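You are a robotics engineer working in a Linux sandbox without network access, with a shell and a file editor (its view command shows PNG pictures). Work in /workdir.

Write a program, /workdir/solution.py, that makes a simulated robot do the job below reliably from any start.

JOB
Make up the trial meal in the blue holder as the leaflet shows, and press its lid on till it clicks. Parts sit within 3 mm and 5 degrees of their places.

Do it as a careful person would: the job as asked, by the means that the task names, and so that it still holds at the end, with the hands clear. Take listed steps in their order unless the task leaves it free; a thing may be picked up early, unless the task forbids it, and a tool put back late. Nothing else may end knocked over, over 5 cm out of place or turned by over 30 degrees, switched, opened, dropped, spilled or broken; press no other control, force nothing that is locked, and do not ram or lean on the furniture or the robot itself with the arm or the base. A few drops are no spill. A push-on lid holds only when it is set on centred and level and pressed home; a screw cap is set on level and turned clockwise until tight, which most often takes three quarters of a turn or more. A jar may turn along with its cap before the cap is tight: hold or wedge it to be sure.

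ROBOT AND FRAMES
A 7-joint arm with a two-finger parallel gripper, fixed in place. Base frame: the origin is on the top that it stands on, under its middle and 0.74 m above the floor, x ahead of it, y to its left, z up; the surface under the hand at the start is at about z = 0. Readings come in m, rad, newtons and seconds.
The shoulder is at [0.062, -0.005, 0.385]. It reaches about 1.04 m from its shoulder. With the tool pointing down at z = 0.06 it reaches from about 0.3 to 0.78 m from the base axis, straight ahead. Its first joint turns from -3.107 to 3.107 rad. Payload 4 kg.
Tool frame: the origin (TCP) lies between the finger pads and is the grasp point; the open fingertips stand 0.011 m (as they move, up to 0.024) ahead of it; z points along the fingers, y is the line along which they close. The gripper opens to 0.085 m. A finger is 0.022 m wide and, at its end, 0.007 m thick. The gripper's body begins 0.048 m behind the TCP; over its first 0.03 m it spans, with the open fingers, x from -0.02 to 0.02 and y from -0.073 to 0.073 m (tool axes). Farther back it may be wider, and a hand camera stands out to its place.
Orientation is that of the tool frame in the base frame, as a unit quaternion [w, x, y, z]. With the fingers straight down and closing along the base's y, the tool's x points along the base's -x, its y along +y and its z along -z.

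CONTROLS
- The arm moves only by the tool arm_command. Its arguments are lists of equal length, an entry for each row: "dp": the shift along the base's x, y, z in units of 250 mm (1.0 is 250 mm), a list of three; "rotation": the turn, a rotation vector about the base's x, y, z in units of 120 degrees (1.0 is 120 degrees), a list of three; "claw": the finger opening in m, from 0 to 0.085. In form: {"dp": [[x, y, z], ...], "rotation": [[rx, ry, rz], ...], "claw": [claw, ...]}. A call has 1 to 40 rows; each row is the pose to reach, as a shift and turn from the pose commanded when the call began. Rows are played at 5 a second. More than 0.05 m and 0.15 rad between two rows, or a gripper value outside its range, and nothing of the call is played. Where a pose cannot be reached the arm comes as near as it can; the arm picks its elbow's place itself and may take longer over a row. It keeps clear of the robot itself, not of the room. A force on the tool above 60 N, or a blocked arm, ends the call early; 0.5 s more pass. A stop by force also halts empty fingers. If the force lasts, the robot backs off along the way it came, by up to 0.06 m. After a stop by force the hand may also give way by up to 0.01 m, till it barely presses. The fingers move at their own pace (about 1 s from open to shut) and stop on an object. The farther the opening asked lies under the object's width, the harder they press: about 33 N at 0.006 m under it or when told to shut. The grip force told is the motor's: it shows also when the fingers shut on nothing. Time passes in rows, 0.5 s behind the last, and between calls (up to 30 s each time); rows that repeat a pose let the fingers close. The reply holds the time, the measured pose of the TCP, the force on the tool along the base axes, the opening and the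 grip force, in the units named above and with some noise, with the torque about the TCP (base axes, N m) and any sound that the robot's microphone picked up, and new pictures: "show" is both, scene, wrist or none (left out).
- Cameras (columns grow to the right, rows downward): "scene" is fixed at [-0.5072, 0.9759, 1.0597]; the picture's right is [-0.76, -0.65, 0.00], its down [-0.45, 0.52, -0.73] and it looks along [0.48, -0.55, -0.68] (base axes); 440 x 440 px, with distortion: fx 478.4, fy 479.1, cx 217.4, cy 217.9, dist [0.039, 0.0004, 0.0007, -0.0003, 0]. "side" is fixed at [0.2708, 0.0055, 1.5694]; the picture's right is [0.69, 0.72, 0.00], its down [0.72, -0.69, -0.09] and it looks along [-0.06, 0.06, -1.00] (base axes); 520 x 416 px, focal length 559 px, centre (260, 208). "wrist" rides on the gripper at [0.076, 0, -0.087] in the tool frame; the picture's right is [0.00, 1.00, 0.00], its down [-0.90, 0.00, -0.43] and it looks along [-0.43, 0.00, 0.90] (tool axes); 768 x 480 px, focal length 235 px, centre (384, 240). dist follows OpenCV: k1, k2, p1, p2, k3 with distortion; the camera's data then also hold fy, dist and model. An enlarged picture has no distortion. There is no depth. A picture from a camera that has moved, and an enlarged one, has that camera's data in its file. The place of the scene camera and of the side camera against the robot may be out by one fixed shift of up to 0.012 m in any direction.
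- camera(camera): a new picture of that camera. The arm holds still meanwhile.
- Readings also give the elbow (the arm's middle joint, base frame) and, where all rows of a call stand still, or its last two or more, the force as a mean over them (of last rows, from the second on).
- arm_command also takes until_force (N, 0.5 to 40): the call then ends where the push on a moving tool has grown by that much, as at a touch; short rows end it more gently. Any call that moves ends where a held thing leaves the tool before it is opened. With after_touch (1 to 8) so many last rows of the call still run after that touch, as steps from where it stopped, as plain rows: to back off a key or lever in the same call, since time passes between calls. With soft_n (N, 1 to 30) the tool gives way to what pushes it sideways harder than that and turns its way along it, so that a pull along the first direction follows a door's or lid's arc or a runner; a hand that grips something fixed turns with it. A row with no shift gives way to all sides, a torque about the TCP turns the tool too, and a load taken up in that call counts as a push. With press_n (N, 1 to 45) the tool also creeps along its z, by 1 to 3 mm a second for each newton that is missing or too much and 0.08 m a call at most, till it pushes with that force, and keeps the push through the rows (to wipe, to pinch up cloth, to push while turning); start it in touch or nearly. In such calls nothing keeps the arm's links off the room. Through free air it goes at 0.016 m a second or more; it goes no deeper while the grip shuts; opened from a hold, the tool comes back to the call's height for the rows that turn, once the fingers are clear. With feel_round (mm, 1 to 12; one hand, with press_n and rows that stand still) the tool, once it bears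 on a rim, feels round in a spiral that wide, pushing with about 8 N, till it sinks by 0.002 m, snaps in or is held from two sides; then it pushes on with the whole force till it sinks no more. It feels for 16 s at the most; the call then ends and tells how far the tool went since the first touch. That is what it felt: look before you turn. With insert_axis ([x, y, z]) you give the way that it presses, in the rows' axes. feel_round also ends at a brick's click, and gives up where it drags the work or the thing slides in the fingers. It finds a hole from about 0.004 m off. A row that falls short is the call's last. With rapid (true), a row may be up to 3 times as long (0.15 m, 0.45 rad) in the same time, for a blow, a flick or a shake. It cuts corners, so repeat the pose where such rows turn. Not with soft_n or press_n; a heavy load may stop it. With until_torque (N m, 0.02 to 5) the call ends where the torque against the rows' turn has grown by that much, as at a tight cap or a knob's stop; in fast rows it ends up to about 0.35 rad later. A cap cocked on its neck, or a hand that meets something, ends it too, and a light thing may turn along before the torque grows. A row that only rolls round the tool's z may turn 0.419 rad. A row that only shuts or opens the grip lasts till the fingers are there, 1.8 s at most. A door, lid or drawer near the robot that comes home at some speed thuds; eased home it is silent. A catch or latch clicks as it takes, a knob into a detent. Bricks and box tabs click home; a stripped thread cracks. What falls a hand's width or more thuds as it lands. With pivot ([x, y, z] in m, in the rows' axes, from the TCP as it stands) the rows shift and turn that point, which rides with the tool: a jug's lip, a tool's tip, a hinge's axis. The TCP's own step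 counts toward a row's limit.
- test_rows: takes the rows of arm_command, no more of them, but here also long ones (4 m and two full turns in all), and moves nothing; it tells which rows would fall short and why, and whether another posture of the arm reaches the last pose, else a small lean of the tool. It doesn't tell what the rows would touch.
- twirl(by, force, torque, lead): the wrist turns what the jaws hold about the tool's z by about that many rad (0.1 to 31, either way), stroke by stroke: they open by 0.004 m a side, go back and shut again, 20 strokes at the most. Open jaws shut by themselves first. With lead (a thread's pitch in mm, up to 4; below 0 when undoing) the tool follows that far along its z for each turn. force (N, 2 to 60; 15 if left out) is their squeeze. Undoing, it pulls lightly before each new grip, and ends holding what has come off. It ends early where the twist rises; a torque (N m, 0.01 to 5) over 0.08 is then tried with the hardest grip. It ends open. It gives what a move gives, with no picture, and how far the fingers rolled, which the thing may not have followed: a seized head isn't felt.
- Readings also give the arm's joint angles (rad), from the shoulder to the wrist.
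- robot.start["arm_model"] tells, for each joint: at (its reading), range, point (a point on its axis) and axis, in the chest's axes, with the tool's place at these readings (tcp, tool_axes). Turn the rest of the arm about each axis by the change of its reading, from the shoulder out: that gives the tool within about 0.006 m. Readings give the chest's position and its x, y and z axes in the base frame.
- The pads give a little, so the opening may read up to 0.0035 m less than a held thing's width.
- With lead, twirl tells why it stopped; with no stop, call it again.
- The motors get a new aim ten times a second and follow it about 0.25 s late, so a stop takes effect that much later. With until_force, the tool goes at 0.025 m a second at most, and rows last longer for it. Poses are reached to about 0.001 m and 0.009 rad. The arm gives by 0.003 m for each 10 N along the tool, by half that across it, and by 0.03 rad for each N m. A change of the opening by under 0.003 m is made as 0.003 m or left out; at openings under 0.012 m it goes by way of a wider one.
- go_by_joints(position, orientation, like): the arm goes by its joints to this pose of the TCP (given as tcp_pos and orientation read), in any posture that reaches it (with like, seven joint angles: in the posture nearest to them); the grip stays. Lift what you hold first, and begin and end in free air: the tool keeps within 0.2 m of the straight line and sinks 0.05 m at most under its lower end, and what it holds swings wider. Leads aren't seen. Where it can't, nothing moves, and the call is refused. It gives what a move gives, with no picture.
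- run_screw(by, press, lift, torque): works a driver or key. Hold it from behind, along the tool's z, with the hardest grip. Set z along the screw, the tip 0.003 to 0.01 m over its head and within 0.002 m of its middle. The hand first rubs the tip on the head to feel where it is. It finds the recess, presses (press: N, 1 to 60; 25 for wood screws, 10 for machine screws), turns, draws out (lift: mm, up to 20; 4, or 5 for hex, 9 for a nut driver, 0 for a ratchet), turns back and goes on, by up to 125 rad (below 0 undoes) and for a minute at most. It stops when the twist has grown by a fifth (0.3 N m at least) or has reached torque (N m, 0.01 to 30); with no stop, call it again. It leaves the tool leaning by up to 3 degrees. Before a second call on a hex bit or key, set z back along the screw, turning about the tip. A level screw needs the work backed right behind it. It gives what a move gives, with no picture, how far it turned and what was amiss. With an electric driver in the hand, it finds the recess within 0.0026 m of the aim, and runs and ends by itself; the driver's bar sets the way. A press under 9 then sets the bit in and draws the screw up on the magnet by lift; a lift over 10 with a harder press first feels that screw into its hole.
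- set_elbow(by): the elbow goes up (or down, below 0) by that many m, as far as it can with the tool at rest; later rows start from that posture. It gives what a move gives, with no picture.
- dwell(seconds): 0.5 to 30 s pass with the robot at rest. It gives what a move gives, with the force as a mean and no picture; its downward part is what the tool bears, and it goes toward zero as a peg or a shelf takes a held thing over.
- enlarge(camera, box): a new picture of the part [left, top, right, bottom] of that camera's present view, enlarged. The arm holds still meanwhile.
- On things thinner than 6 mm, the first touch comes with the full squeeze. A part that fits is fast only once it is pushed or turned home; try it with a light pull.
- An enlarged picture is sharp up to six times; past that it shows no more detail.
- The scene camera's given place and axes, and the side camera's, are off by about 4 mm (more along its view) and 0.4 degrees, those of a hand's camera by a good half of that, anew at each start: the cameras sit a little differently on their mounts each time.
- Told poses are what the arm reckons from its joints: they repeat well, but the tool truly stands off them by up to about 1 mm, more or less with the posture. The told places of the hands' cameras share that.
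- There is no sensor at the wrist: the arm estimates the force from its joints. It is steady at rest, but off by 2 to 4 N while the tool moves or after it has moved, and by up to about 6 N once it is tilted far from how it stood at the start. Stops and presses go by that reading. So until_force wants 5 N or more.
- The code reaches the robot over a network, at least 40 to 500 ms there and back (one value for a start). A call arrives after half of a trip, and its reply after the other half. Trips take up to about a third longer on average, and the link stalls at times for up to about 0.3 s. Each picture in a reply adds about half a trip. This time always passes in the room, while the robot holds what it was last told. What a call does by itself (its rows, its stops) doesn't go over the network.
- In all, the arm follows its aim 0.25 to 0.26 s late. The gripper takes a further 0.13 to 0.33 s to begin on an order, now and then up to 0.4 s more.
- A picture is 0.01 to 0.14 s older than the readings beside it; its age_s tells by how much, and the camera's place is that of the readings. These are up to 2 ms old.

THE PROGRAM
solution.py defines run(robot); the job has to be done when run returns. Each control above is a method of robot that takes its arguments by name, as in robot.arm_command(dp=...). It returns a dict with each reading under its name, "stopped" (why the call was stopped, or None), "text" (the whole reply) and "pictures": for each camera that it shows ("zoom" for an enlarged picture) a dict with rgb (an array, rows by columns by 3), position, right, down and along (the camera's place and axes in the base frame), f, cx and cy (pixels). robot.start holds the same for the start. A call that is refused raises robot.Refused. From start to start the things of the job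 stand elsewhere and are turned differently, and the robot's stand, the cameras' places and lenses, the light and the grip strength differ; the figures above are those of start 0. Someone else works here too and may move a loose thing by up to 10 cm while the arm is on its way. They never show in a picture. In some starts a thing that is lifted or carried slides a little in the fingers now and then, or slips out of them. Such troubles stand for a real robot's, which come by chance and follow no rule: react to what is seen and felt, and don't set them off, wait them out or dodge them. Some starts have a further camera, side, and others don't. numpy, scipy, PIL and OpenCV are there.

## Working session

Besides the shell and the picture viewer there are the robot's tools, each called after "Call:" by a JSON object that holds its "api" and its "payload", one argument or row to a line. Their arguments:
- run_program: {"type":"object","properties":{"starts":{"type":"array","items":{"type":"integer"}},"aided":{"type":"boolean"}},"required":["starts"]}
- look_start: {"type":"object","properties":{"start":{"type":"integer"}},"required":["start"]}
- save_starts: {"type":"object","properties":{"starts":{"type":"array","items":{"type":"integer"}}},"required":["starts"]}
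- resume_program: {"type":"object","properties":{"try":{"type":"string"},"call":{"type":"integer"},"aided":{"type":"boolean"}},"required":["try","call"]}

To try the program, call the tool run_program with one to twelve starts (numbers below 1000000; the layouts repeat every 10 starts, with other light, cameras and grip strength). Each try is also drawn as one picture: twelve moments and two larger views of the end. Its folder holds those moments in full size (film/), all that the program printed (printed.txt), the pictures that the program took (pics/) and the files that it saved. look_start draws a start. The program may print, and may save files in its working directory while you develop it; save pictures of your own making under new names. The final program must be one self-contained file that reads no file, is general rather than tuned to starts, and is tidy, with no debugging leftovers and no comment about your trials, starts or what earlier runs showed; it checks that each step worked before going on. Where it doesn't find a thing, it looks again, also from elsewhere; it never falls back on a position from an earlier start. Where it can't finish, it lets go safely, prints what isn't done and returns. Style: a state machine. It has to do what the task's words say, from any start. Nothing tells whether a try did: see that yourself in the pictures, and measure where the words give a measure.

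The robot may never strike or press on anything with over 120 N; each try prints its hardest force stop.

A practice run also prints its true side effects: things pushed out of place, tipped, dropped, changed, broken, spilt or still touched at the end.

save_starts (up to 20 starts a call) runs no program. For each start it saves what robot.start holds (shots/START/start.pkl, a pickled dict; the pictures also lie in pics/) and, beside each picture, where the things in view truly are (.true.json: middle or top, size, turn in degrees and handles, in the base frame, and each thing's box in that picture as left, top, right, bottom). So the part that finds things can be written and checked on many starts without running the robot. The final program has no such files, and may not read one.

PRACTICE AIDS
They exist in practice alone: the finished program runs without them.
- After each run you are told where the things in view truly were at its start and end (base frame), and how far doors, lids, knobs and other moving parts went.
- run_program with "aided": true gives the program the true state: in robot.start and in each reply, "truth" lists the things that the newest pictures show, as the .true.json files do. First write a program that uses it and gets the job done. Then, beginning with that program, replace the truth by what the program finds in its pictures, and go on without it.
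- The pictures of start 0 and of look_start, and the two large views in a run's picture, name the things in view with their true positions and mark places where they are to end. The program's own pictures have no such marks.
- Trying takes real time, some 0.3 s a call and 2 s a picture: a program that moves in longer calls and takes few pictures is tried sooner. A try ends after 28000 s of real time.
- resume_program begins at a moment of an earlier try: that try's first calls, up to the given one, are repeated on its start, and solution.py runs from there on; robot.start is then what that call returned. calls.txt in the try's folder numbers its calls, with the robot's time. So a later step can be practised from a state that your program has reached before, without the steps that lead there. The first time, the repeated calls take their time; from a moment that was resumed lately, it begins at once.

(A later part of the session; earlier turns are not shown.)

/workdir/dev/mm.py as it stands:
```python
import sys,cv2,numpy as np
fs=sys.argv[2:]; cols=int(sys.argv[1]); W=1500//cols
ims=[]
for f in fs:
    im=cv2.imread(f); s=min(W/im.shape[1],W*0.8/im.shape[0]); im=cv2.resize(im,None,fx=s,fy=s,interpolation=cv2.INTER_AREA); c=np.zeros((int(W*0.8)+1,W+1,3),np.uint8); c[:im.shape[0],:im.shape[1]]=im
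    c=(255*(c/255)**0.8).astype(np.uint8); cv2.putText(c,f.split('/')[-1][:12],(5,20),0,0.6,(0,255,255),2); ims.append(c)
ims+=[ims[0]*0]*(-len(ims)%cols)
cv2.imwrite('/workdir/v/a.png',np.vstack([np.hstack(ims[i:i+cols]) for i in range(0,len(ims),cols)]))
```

View /workdir/v/a.png

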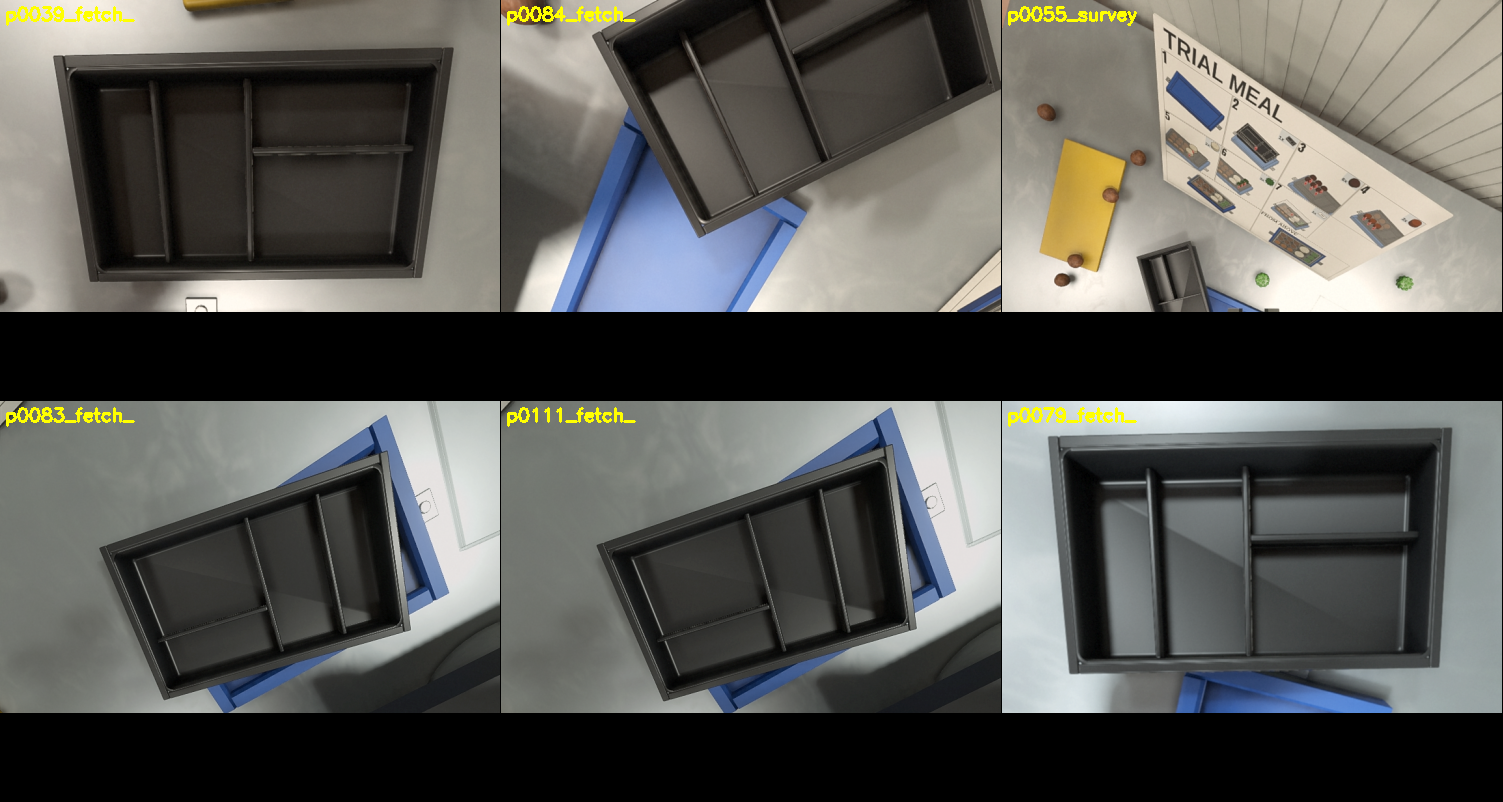

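```bash
cd /workdir; for r in 045_start144 054_start144 045_start148 054_start148 054_start145 054_start141; do echo == $r; awk '/STATE fetch_tray/{p=1} p{print; n++} /STATE inspect|STATE survey/{if(p) exit}' runs/$r/log.txt | cut -c1-200; done
```

```text
== 045_start144
  76.8 STATE fetch_tray 
  85.1   #40 arm 11  [0.3338, 0.2859, 0.1747] w 0.0851 0.2 F [-0.1, 1.1, 0.1] q [0.32, 0.61, -0.59, 2.04, 0.49, 0.56, 0.34]   
  85.1   #41 PIC p0041_fetch_tray
  85.1    fit tray [-5.6 -0.2] 0.88 err [ 0.8 -0.6] z 0.0 tilt 0 yaw -177.0
  87.4   #42 arm 3  [0.3337, 0.2861, 0.1747] w 0.0283 0.0 F [-0.7, 0.5, 1.0] q [0.33, 0.61, -0.59, 2.05, 0.49, 0.55, 0.34]   
  92.6   #43 arm 23  [0.3273, 0.337, 0.1004] w 0.0283 0.1 F [-0.2, 0.1, 0.2] q [0.79, 0.74, 0.01, 2.0, -0.48, 0.38, -1.46]   
  94.2   #44 arm 5  [0.3256, 0.3438, 0.0894] w 0.0283 0.0 F [-1.1, -0.8, -0.3] q [0.79, 0.76, -0.02, 2.07, -0.7, 0.22, -1.64]   
  95.0   #45 arm 1  [0.3256, 0.3438, 0.0895] w 0.0283 0.1 F [-1.1, -0.8, -0.2] q [0.79, 0.76, -0.02, 2.07, -0.7, 0.22, -1.64]   
  96.3   #46 arm 4  [0.3252, 0.3449, 0.0907] w 0.0283 0.2 F [-0.4, 0.1, -0.3] q [0.79, 0.75, -0.02, 2.07, -0.7, 0.22, -1.64]   
  97.1   #47 arm 1  [0.3251, 0.3449, 0.0906] w 0.0283 0.1 F [-0.2, -0.1, -0.2] q [0.79, 0.75, -0.02, 2.07, -0.7, 0.22, -1.64]   
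  98.5   #48 arm 4  [0.3257, 0.3435, 0.0906] w 0.0283 0.0 F [-1.2, 0.4, -0.4] q [0.79, 0.76, -0.01, 2.06, -0.69, 0.24, -1.64]   
  99.3   #49 arm 1  [0.3257, 0.3436, 0.0907] w 0.0283 0.1 F [-1.3, 0.3, -0.2] q [0.79, 0.76, -0.01, 2.06, -0.69, 0.24, -1.64]   
  99.3   #50 PIC p0050_fetch_tray
 102.5   #51 arm 12 {'until_force': 6.0} [0.3245, 0.3449, 0.0322] w 0.0283 0.1 F [0.3, 0.8, -0.7] q [0.71, 0.92, -0.14, 2.05, -0.72, 0.05, -1.58]   
 104.2   #52 arm 3  [0.3246, 0.3449, 0.0322] w 0.0039 22.1 F [0.5, 1.2, -0.7] q [0.71, 0.92, -0.14, 2.05, -0.72, 0.05, -1.58]   
 106.0   #53 arm 6  [0.3251, 0.3448, 0.0825] w 0.0039 22.3 F [0.1, 0.2, -1.3] q [0.8, 0.78, -0.01, 2.06, -0.72, 0.21, -1.63]   
 106.0 STATE seat_tray 
 109.8   #54 arm 16  [0.2471, 0.1464, 0.0816] w 0.0039 22.2 F [0.8, 1.0, 0.0] q [0.38, 0.74, -0.2, 2.38, 0.13, 0.21, -0.66]   
 111.2   #55 arm 4  [0.2474, 0.1469, 0.0663] w 0.0039 22.1 F [-0.7, 0.3, 0.5] q [0.39, 0.79, -0.18, 2.38, 0.13, 0.16, -0.66]   
 112.0   #56 arm 1  [0.2475, 0.1469, 0.0665] w 0.0039 22.4 F [-0.7, 0.4, 0.3] q [0.39, 0.79, -0.18, 2.38, 0.13, 0.16, -0.66]   
 113.4   #57 arm 4  [0.2484, 0.1459, 0.0661] w 0.0039 21.8 F [-0.4, 0.5, -0.1] q [0.39, 0.8, -0.18, 2.37, 0.14, 0.18, -0.66]   
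 115.5   #58 arm 7 {'until_force': 6.0} [0.2488, 0.1461, 0.0402] w 0.0039 22.3 F [-1.7, 1.6, 1.4] q [0.41, 0.88, -0.15, 2.36, 0.14, 0.09, -0.65] stopped in row 7: the force on the tool changed by as m
 115.5    lower_flat 0.0
 116.6   #59 arm 3  [0.2488, 0.146, 0.0401] w 0.0199 0.1 F [-1.2, 0.6, 0.5] q [0.41, 0.88, -0.15, 2.36, 0.14, 0.09, -0.65]   
 118.4   #60 arm 6  [0.2489, 0.1452, 0.0941] w 0.0199 0.2 F [-0.3, -0.2, -0.6] q [0.36, 0.7, -0.21, 2.37, 0.12, 0.26, -0.65]   
 118.4 STATE inspect 
== 054_start144
  76.5 STATE fetch_tray 
  85.5   #40 arm 11  [0.3336, 0.287, 0.1764] w 0.0851 0.0 F [-0.8, 0.3, 0.2] q [0.33, 0.6, -0.58, 2.05, 0.49, 0.55, 0.34]   
  85.5   #41 PIC p0041_fetch_tray
  85.5    fit tray [-5.6 -0.8] 0.88 err [ 0.8 -0.4] z 0.0 tilt 0 yaw -177.0
  87.8   #42 arm 3  [0.3336, 0.2869, 0.1765] w 0.0283 0.0 F [-0.8, 0.3, 0.0] q [0.33, 0.6, -0.58, 2.05, 0.49, 0.55, 0.34]   
  93.0   #43 arm 23  [0.3267, 0.3365, 0.1012] w 0.0283 0.1 F [-1.4, -0.2, 0.2] q [0.79, 0.74, 0.01, 2.0, -0.48, 0.38, -1.46]   
  94.6   #44 arm 5  [0.3252, 0.3442, 0.0909] w 0.0283 0.0 F [-1.2, 0.3, -0.9] q [0.79, 0.75, -0.01, 2.06, -0.7, 0.23, -1.64]   
  95.4   #45 arm 1  [0.3251, 0.344, 0.0907] w 0.0283 0.0 F [-0.9, 0.3, -0.6] q [0.79, 0.75, -0.01, 2.07, -0.7, 0.23, -1.64]   
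  96.8   #46 arm 4  [0.3251, 0.344, 0.0908] w 0.0283 0.0 F [-1.1, 0.4, -0.6] q [0.79, 0.75, -0.01, 2.07, -0.7, 0.23, -1.64]   
  97.6   #47 arm 1  [0.3251, 0.3448, 0.0906] w 0.0283 0.1 F [-0.8, 0.0, 0.2] q [0.8, 0.76, -0.01, 2.06, -0.7, 0.23, -1.64]   
  99.0   #48 arm 4  [0.3253, 0.3441, 0.0906] w 0.0283 0.0 F [-0.4, 0.4, -0.4] q [0.79, 0.75, -0.01, 2.07, -0.7, 0.23, -1.64]   
  99.0   #49 PIC p0049_fetch_tray
 102.1   #50 arm 12 {'until_force': 6.0} [0.3255, 0.3444, 0.0322] w 0.0283 0.1 F [-0.7, 0.9, 0.1] q [0.69, 0.92, -0.16, 2.05, -0.72, 0.05, -1.57]   
 103.9   #51 arm 3  [0.3256, 0.3444, 0.0322] w 0.0039 22.2 F [-0.5, 1.3, -0.1] q [0.69, 0.92, -0.16, 2.05, -0.72, 0.05, -1.57]   
 105.7   #52 arm 6  [0.3252, 0.3446, 0.082] w 0.0039 22.1 F [-0.7, 0.1, -0.6] q [0.78, 0.78, -0.03, 2.06, -0.72, 0.2, -1.61]   
 105.7 STATE seat_tray 
 109.3   #53 arm 16  [0.2495, 0.1476, 0.0822] w 0.0 20.6 F [-0.3, 1.0, -0.2] q [0.38, 0.74, -0.2, 2.37, 0.12, 0.22, -0.66] stopped in row 15: the held thing left the tool; the commanded pose is  
 109.3 TROUBLE seat_tray stopped in row 15: the held thing left the tool; the commanded pose is now the measured one
 109.3 STATE recover 
 110.9   #54 arm 3  [0.2497, 0.1477, 0.0822] w 0.0101 0.0 F [0.5, 0.8, -0.3] q [0.38, 0.74, -0.2, 2.37, 0.12, 0.22, -0.66]   
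 112.2   #55 arm 4  [0.249, 0.1476, 0.1202] w 0.0101 0.0 F [-0.9, 0.3, -0.1] q [0.34, 0.62, -0.25, 2.36, 0.09, 0.35, -0.65]   
 112.2 STATE survey 
== 045_start148
  81.3 STATE fetch_tray 
  89.2   #38 arm 11  [0.2807, 0.3094, 0.1748] w 0.0848 0.2 F [0.4, 0.1, -0.1] q [0.74, 0.5, -0.21, 2.13, 0.08, 0.43, 0.58]   
  89.2   #39 PIC p0039_fetch_tray
  89.2    fit tray [-1.4 -0.6] 1.0 err [-0.6 -0.2] z 0.0 tilt 0 yaw -179.0
  92.2   #40 arm 3  [0.2807, 0.3094, 0.1751] w 0.0284 0.0 F [0.3, 0.1, 0.0] q [0.74, 0.5, -0.21, 2.13, 0.08, 0.43, 0.58]   
  97.8   #41 arm 24  [0.2781, 0.3633, 0.1009] w 0.0284 0.1 F [0.2, 0.6, 1.0] q [1.38, 0.8, 0.55, 1.98, -0.83, 0.59, -1.42]   
  99.5   #42 arm 5  [0.2766, 0.3711, 0.0905] w 0.0284 0.1 F [0.5, 0.1, 0.4] q [1.41, 0.83, 0.59, 1.99, -0.97, 0.58, -1.68]   
  99.5   #43 PIC p0043_fetch_tray
 103.2   #44 arm 12 {'until_force': 6.0} [0.2766, 0.371, 0.0324] w 0.0284 0.1 F [0.6, -0.1, 0.2] q [1.32, 0.95, 0.45, 1.98, -1.12, 0.44, -1.54]   
 105.4   #45 arm 3  [0.2766, 0.3709, 0.0324] w 0.004 40.7 F [0.5, -0.1, 0.1] q [1.32, 0.95, 0.45, 1.98, -1.12, 0.44, -1.54]   
 107.4   #46 arm 6  [0.2762, 0.3704, 0.0822] w 0.004 41.1 F [0.5, 0.5, -1.0] q [1.4, 0.85, 0.56, 2.0, -0.99, 0.55, -1.66]   
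 107.4 STATE seat_tray 
 111.5   #47 arm 16  [0.245, 0.1468, 0.082] w 0.004 40.8 F [0.4, 0.4, -0.6] q [0.56, 0.71, -0.07, 2.5, -0.53, -0.01, -0.09]   
 113.0   #48 arm 4  [0.2448, 0.147, 0.0662] w 0.004 40.7 F [0.8, -0.7, -1.2] q [0.53, 0.78, -0.12, 2.5, -0.53, -0.09, -0.09]   
 115.3   #49 arm 7 {'until_force': 6.0} [0.2454, 0.1466, 0.0407] w 0.004 41.1 F [0.1, 0.1, 0.3] q [0.49, 0.88, -0.17, 2.49, -0.51, -0.19, -0.1] stopped in row 7: the force on the tool changed by as mu
 115.3    lower_flat 0.3
 116.8   #50 arm 3  [0.2454, 0.1466, 0.0407] w 0.02 0.0 F [-0.5, 0.2, -0.1] q [0.49, 0.88, -0.17, 2.49, -0.51, -0.19, -0.1]   
 118.8   #51 arm 6  [0.2445, 0.1465, 0.0936] w 0.02 0.1 F [0.0, -0.2, -0.3] q [0.59, 0.66, -0.03, 2.5, -0.53, 0.04, -0.09]   
 118.8 STATE inspect 
== 054_start148
  81.8 STATE fetch_tray 
  90.5   #38 arm 11  [0.2806, 0.3096, 0.1756] w 0.0848 0.0 F [0.6, 0.3, -0.5] q [0.74, 0.51, -0.2, 2.12, 0.06, 0.44, 0.61]   
  90.5   #39 PIC p0039_fetch_tray
  90.5    fit tray [-1.3 -0.5] 1.0 err [-0.4 -0.2] z 0.0 tilt 0 yaw -179.0
  93.4   #40 arm 3  [0.2806, 0.3096, 0.1754] w 0.028 0.0 F [0.5, 0.4, -0.5] q [0.74, 0.51, -0.2, 2.12, 0.06, 0.44, 0.61]   
  99.0   #41 arm 24  [0.278, 0.3634, 0.1013] w 0.028 0.0 F [0.2, -0.2, -0.3] q [1.37, 0.79, 0.54, 1.98, -0.83, 0.57, -1.42]   
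 100.8   #42 arm 5  [0.2764, 0.3703, 0.0905] w 0.028 0.1 F [-0.2, 0.2, -0.9] q [1.41, 0.83, 0.58, 2.0, -0.97, 0.56, -1.69]   
 101.8   #43 arm 1  [0.2765, 0.3704, 0.0907] w 0.028 0.1 F [-0.3, 0.1, -0.9] q [1.41, 0.83, 0.58, 2.0, -0.97, 0.56, -1.69]   
 103.4   #44 arm 4  [0.2767, 0.3715, 0.0905] w 0.028 0.2 F [-0.1, -0.6, -0.4] q [1.42, 0.83, 0.58, 2.0, -0.97, 0.56, -1.69]   
 103.4   #45 PIC p0045_fetch_tray
 107.1   #46 arm 12 {'until_force': 6.0} [0.2769, 0.3716, 0.0324] w 0.028 0.1 F [1.1, 0.3, -0.4] q [1.32, 0.95, 0.44, 1.99, -1.12, 0.43, -1.55]   
 109.3   #47 arm 3  [0.2769, 0.3715, 0.0326] w 0.004 41.2 F [1.2, 0.5, -0.3] q [1.32, 0.95, 0.44, 1.99, -1.12, 0.43, -1.54]   
 111.3   #48 arm 6  [0.2763, 0.3713, 0.083] w 0.004 41.0 F [0.4, -0.2, -1.1] q [1.4, 0.84, 0.56, 2.0, -0.99, 0.54, -1.67]   
 111.3 STATE seat_tray 
 114.0   #49 arm 16  [0.2719, 0.2209, 0.0831] w 0.0 34.9 F [0.2, -0.1, -0.7] q [0.8, 0.71, 0.1, 2.32, -0.83, 0.19, -0.46] stopped in row 10: the held thing left the tool; the commanded pose is  
 114.0 TROUBLE seat_tray stopped in row 10: the held thing left the tool; the commanded pose is now the measured one
 114.0 STATE recover 
 115.9   #50 arm 3  [0.2719, 0.2208, 0.0831] w 0.01 0.0 F [0.0, -0.2, -1.1] q [0.8, 0.71, 0.1, 2.32, -0.83, 0.18, -0.46]   
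 117.5   #51 arm 4  [0.2715, 0.2213, 0.1205] w 0.01 0.1 F [-0.8, 0.3, -1.0] q [0.94, 0.6, 0.28, 2.31, -0.72, 0.35, -0.56]   
 117.5 STATE survey 
== 054_start145
  84.3 STATE fetch_tray 
  93.8   #41 arm 11  [0.4624, 0.1765, 0.176] w 0.0851 0.0 F [-0.4, -1.3, -0.2] q [-0.05, 0.67, -0.61, 1.92, 0.53, 0.62, 0.18]   
  93.8   #42 PIC p0042_fetch_tray
  93.8    fit tray [-1.4  2.3] 0.94 err [ 0.9 -0.1] z 0.0 tilt 0 yaw 137.0
  96.2   #43 arm 3  [0.4623, 0.1763, 0.176] w 0.0275 0.0 F [-0.4, -1.3, -0.3] q [-0.05, 0.67, -0.61, 1.92, 0.53, 0.62, 0.18]   
  98.9   #44 go_ 0  [0.4625, 0.1767, 0.1755] w 0.0275 0.0 F [0.8, 0.1, -1.0] q [0.35, 0.58, -0.02, 1.93, -0.1, 0.55, 0.76]   
 100.8   #45 arm 6  [0.4895, 0.2356, 0.0909] w 0.0275 0.0 F [0.2, 0.0, 0.1] q [0.56, 0.85, 0.1, 1.71, -0.14, 0.59, 0.44]   
 100.8   #46 PIC p0046_fetch_tray
 104.2   #47 arm 12 {'until_force': 6.0} [0.4894, 0.2357, 0.0327] w 0.0275 0.1 F [0.0, 0.6, 0.5] q [0.55, 0.97, 0.08, 1.7, -0.15, 0.48, 0.45]   
 106.1   #48 arm 3  [0.4893, 0.2356, 0.0326] w 0.004 27.9 F [0.0, 0.5, 0.5] q [0.55, 0.97, 0.08, 1.7, -0.15, 0.48, 0.45]   
 108.0   #49 arm 6  [0.4897, 0.2358, 0.0836] w 0.004 27.8 F [1.0, 0.9, -1.7] q [0.56, 0.87, 0.09, 1.71, -0.13, 0.58, 0.44]   
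 108.0 STATE seat_tray 
 109.8   #50 arm 16  [0.4599, 0.1491, 0.0835] w 0.0 26.2 F [1.3, 2.2, 0.3] q [0.31, 0.79, -0.05, 1.94, 0.09, 0.4, 0.97] stopped in row 6: the held thing left the tool; the commanded pose is   
 109.8 TROUBLE seat_tray stopped in row 6: the held thing left the tool; the commanded pose is now the measured one
 109.8 STATE recover 
 111.1   #51 arm 3  [0.4599, 0.1488, 0.0835] w 0.0101 0.1 F [0.8, 0.9, 0.3] q [0.3, 0.79, -0.06, 1.93, 0.09, 0.42, 0.98]   
 112.5   #52 arm 4  [0.4599, 0.1493, 0.1202] w 0.0101 0.0 F [1.1, 1.4, -1.0] q [0.3, 0.71, -0.08, 1.92, 0.09, 0.51, 0.98]   
 112.5 STATE survey 
== 054_start141
  85.3 STATE fetch_tray 
  94.3   #41 arm 9  [0.4435, 0.0794, 0.175] w 0.0853 0.1 F [1.3, -1.0, 2.5] q [-0.18, 0.56, -0.47, 2.09, 0.45, 0.48, -0.09]   
  94.3   #42 PIC p0042_fetch_tray
  94.3    fit tray [-1.  1.] 1.0 err [0.6 0.5] z 0.0 tilt 0 yaw 131.0
  96.9   #43 arm 3  [0.4434, 0.0793, 0.1752] w 0.028 0.1 F [1.3, -0.9, 2.2] q [-0.18, 0.56, -0.47, 2.09, 0.45, 0.48, -0.09]   
 102.2   #44 arm 23  [0.4883, 0.1086, 0.0981] w 0.028 0.0 F [1.7, -2.3, 2.6] q [0.29, 0.75, 0.14, 1.98, -0.51, 0.37, -1.87]   
 103.6   #45 arm 4  [0.4925, 0.1118, 0.0904] w 0.028 0.1 F [-0.1, -3.5, 0.6] q [0.32, 0.76, 0.17, 2.01, -0.65, 0.3, -2.02]   
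 104.5   #46 arm 1  [0.4926, 0.1118, 0.0906] w 0.028 0.1 F [-0.1, -3.4, 0.7] q [0.32, 0.76, 0.17, 2.01, -0.65, 0.3, -2.02]   
 105.9   #47 arm 4  [0.4927, 0.1117, 0.0904] w 0.028 0.1 F [-0.1, -0.4, 0.9] q [0.33, 0.77, 0.18, 2.0, -0.64, 0.33, -2.02]   
 105.9   #48 PIC p0048_fetch_tray
 109.2   #49 arm 12 {'until_force': 6.0} [0.4936, 0.1115, 0.0324] w 0.028 0.0 F [1.2, -1.7, 0.3] q [0.24, 0.91, 0.05, 1.98, -0.7, 0.18, -1.94]   
 111.2   #50 arm 3  [0.4934, 0.1115, 0.0324] w 0.0041 30.5 F [1.3, -1.7, 0.4] q [0.24, 0.91, 0.05, 1.98, -0.7, 0.18, -1.94]   
 113.1   #51 arm 6  [0.4934, 0.1112, 0.0826] w 0.0041 31.1 F [1.2, -1.4, 1.5] q [0.32, 0.79, 0.17, 1.99, -0.67, 0.31, -1.99]   
 113.1 STATE seat_tray 
 117.2   #52 arm 17  [0.3142, -0.0345, 0.0829] w 0.0041 31.0 F [1.8, -0.6, 1.3] q [-0.35, 0.72, -0.17, 2.37, 0.2, 0.17, -0.76]   
 118.6   #53 arm 4  [0.3143, -0.0344, 0.0664] w 0.0041 31.0 F [0.6, -0.1, 1.5] q [-0.34, 0.78, -0.14, 2.37, 0.2, 0.12, -0.76]   
 120.8   #54 arm 7 {'until_force': 6.0} [0.3145, -0.0345, 0.0404] w 0.0041 31.1 F [1.3, -0.2, 3.6] q [-0.31, 0.86, -0.1, 2.37, 0.21, 0.03, -0.76] stopped in row 7: the force on the tool changed by as 
 120.8    lower_flat -0.0
 122.1   #55 arm 3  [0.3145, -0.0345, 0.0403] w 0.02 0.1 F [1.2, -0.4, 2.6] q [-0.31, 0.86, -0.1, 2.37, 0.21, 0.03, -0.76]   
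 123.9   #56 arm 6  [0.3137, -0.0344, 0.0936] w 0.02 0.0 F [0.6, 0.3, 1.9] q [-0.36, 0.69, -0.18, 2.37, 0.18, 0.21, -0.75]   
 123.9 STATE inspect 
```

```bash
cd /workdir; python3 dev/mm.py 3 $(ls runs/054_start141/p*_fetch_lid.png | sed -n 1p) $(ls runs/054_start141/p*_check_lid.png) $(ls runs/054_start134/p*_fetch_lid.png | sed -n 1p) $(ls runs/054_start134/p*_check_lid.png) $(ls runs/054_start142/p*_fetch_lid.png | sed -n 1p) $(ls runs/054_start142/p*_check_lid.png); grep -n "STATE fetch_lid" -B2 runs/054_start1{34,41,42}/log.txt | cut -c1-150; cat dev/stress1.py
```

```text
runs/054_start134/log.txt-676-1014.3  tray [-0.2 -1.5] 0.0 err [-0.7 -0.9] z 0.008 tilt 0 yaw -90.0
runs/054_start134/log.txt-677-1014.3  inside 14 m0[-0.1, -0.1] m1[-0.3, -0.4] m2[0.2, -0.3] m3[-0.3, -0.7] m4[-0.5, -0.9] m5[-0.3, -0.7] g0[0.1, -0.2]
runs/054_start134/log.txt:678:1014.3 STATE fetch_lid 
--
runs/054_start141/log.txt-602- 904.8  tray [-0.4  0.6] 0.0 err [ 0.2 -0.4] z 0.008 tilt 0 yaw -135.0
runs/054_start141/log.txt-603- 904.8  inside 14 m0[-0.1, 0.1] m1[0.6, 1.1] m2[-0.0, 0.1] m3[-0.8, 0.2] m4[0.0, -0.1] m5[-1.2, -0.1] g0[0.6, 0.5] g1[-0
runs/054_start141/log.txt:604: 904.8 STATE fetch_lid 
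--
runs/054_start142/log.txt-856-1393.0  tray [-0.2 -1.1] -0.1 err [0.3 0.4] z 0.008 tilt 0 yaw -90.0
runs/054_start142/log.txt-857-1393.0  inside 14 m0[-1.0, -0.5] m1[-1.0, -0.2] m2[-0.3, -0.2] m3[-1.7, 0.4] m4[0.2, 0.1] m5[0.5, -0.3] g0[0.3, -0.7] g1
runs/054_start142/log.txt:858:1393.0 STATE fetch_lid 

# stress: drop pieces over the tray
import zlib
_cf = Job.carry_food
_ST = dict(rng=None, n=0)
def _slip(j):
    arm, c, rng = j.arm, j.scene, _ST['rng']
    target = put((rng.uniform(-0.1, 0.1), rng.uniform(-0.055, 0.055), 0), c.tray)
    rel, cost = c.release(j.piece, j.load, j.spot)
    foot = rel[:3] + hand_axes(rel) @ j.load.foot
    goal = raised(rel, max(0.012, CARRY_HEIGHT - foot[2]))
    goal[:2] += (target - foot)[:2]
    rows = j.way_to(goal)
    if rows is None: return False
    if rng.random() < 0.6 and len(rows) > 8:      # let go on the move
        d = rows[-4] - rows[-5]; keep = rows[:-3].copy(); keep[:, :2] += np.linspace(0, 1, len(keep))[:, None] * (rows[-1] - rows[-4])[:2]
        arm.follow(keep[:-4]); j.load = None; arm.claw = 2 * j.piece.food.radius + 0.012
        tail = [keep[-1] + np.r_[d[:2] * k * 0.6, 0, 0, 0] for k in (1, 2)]
        arm.play(list(keep[-4:]) + tail) if False else _late(arm, list(keep[-4:]) + tail)
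    else:
        arm.follow(rows); j.load = None; arm.grip(2 * j.piece.food.radius + 0.012)
    j.load = None; arm.take_measured()
    return True
def _late(arm, rows):
    rows = np.array(rows); turns = Rotation.from_matrix(hand_axes(rows) @ arm.axes.T).as_rotvec()
    old = float(_ST['claw'])
    arm.reading = arm.robot.arm_command(dp=((rows[:, :3] - arm.at) / 0.25).tolist(), rotation=(turns / np.radians(120)).tolist(), claw=[old] * 2 + [float(arm.claw)] * (len(rows) - 2))
    arm.take_measured(); arm.grip(arm.claw)
def carry_food(j, spot):
    if _ST['rng'] is None:
        rng = _ST['rng'] = np.random.default_rng(zlib.crc32(j.camera.white.tobytes())); _ST['at'] = sorted(rng.choice([1, 2, 3, 4, 5, 5, 6, 7, 8, 8, 9, 10, 11, 12, 13, 13], NSLIPS, replace=False))
        log('SLIP PLAN', _ST['at'])
    if _S['state'] == 'place_food' and _ST['at'] and len(j.scene.inside) >= _ST['at'][0]:
        _ST['claw'] = j.arm.claw
        if _slip(j):
            _ST['at'].pop(0)
            raise Trouble('SIMULATED slip')
    return _cf(j, spot)
Job.carry_food = carry_food
NSLIPS = 3
```

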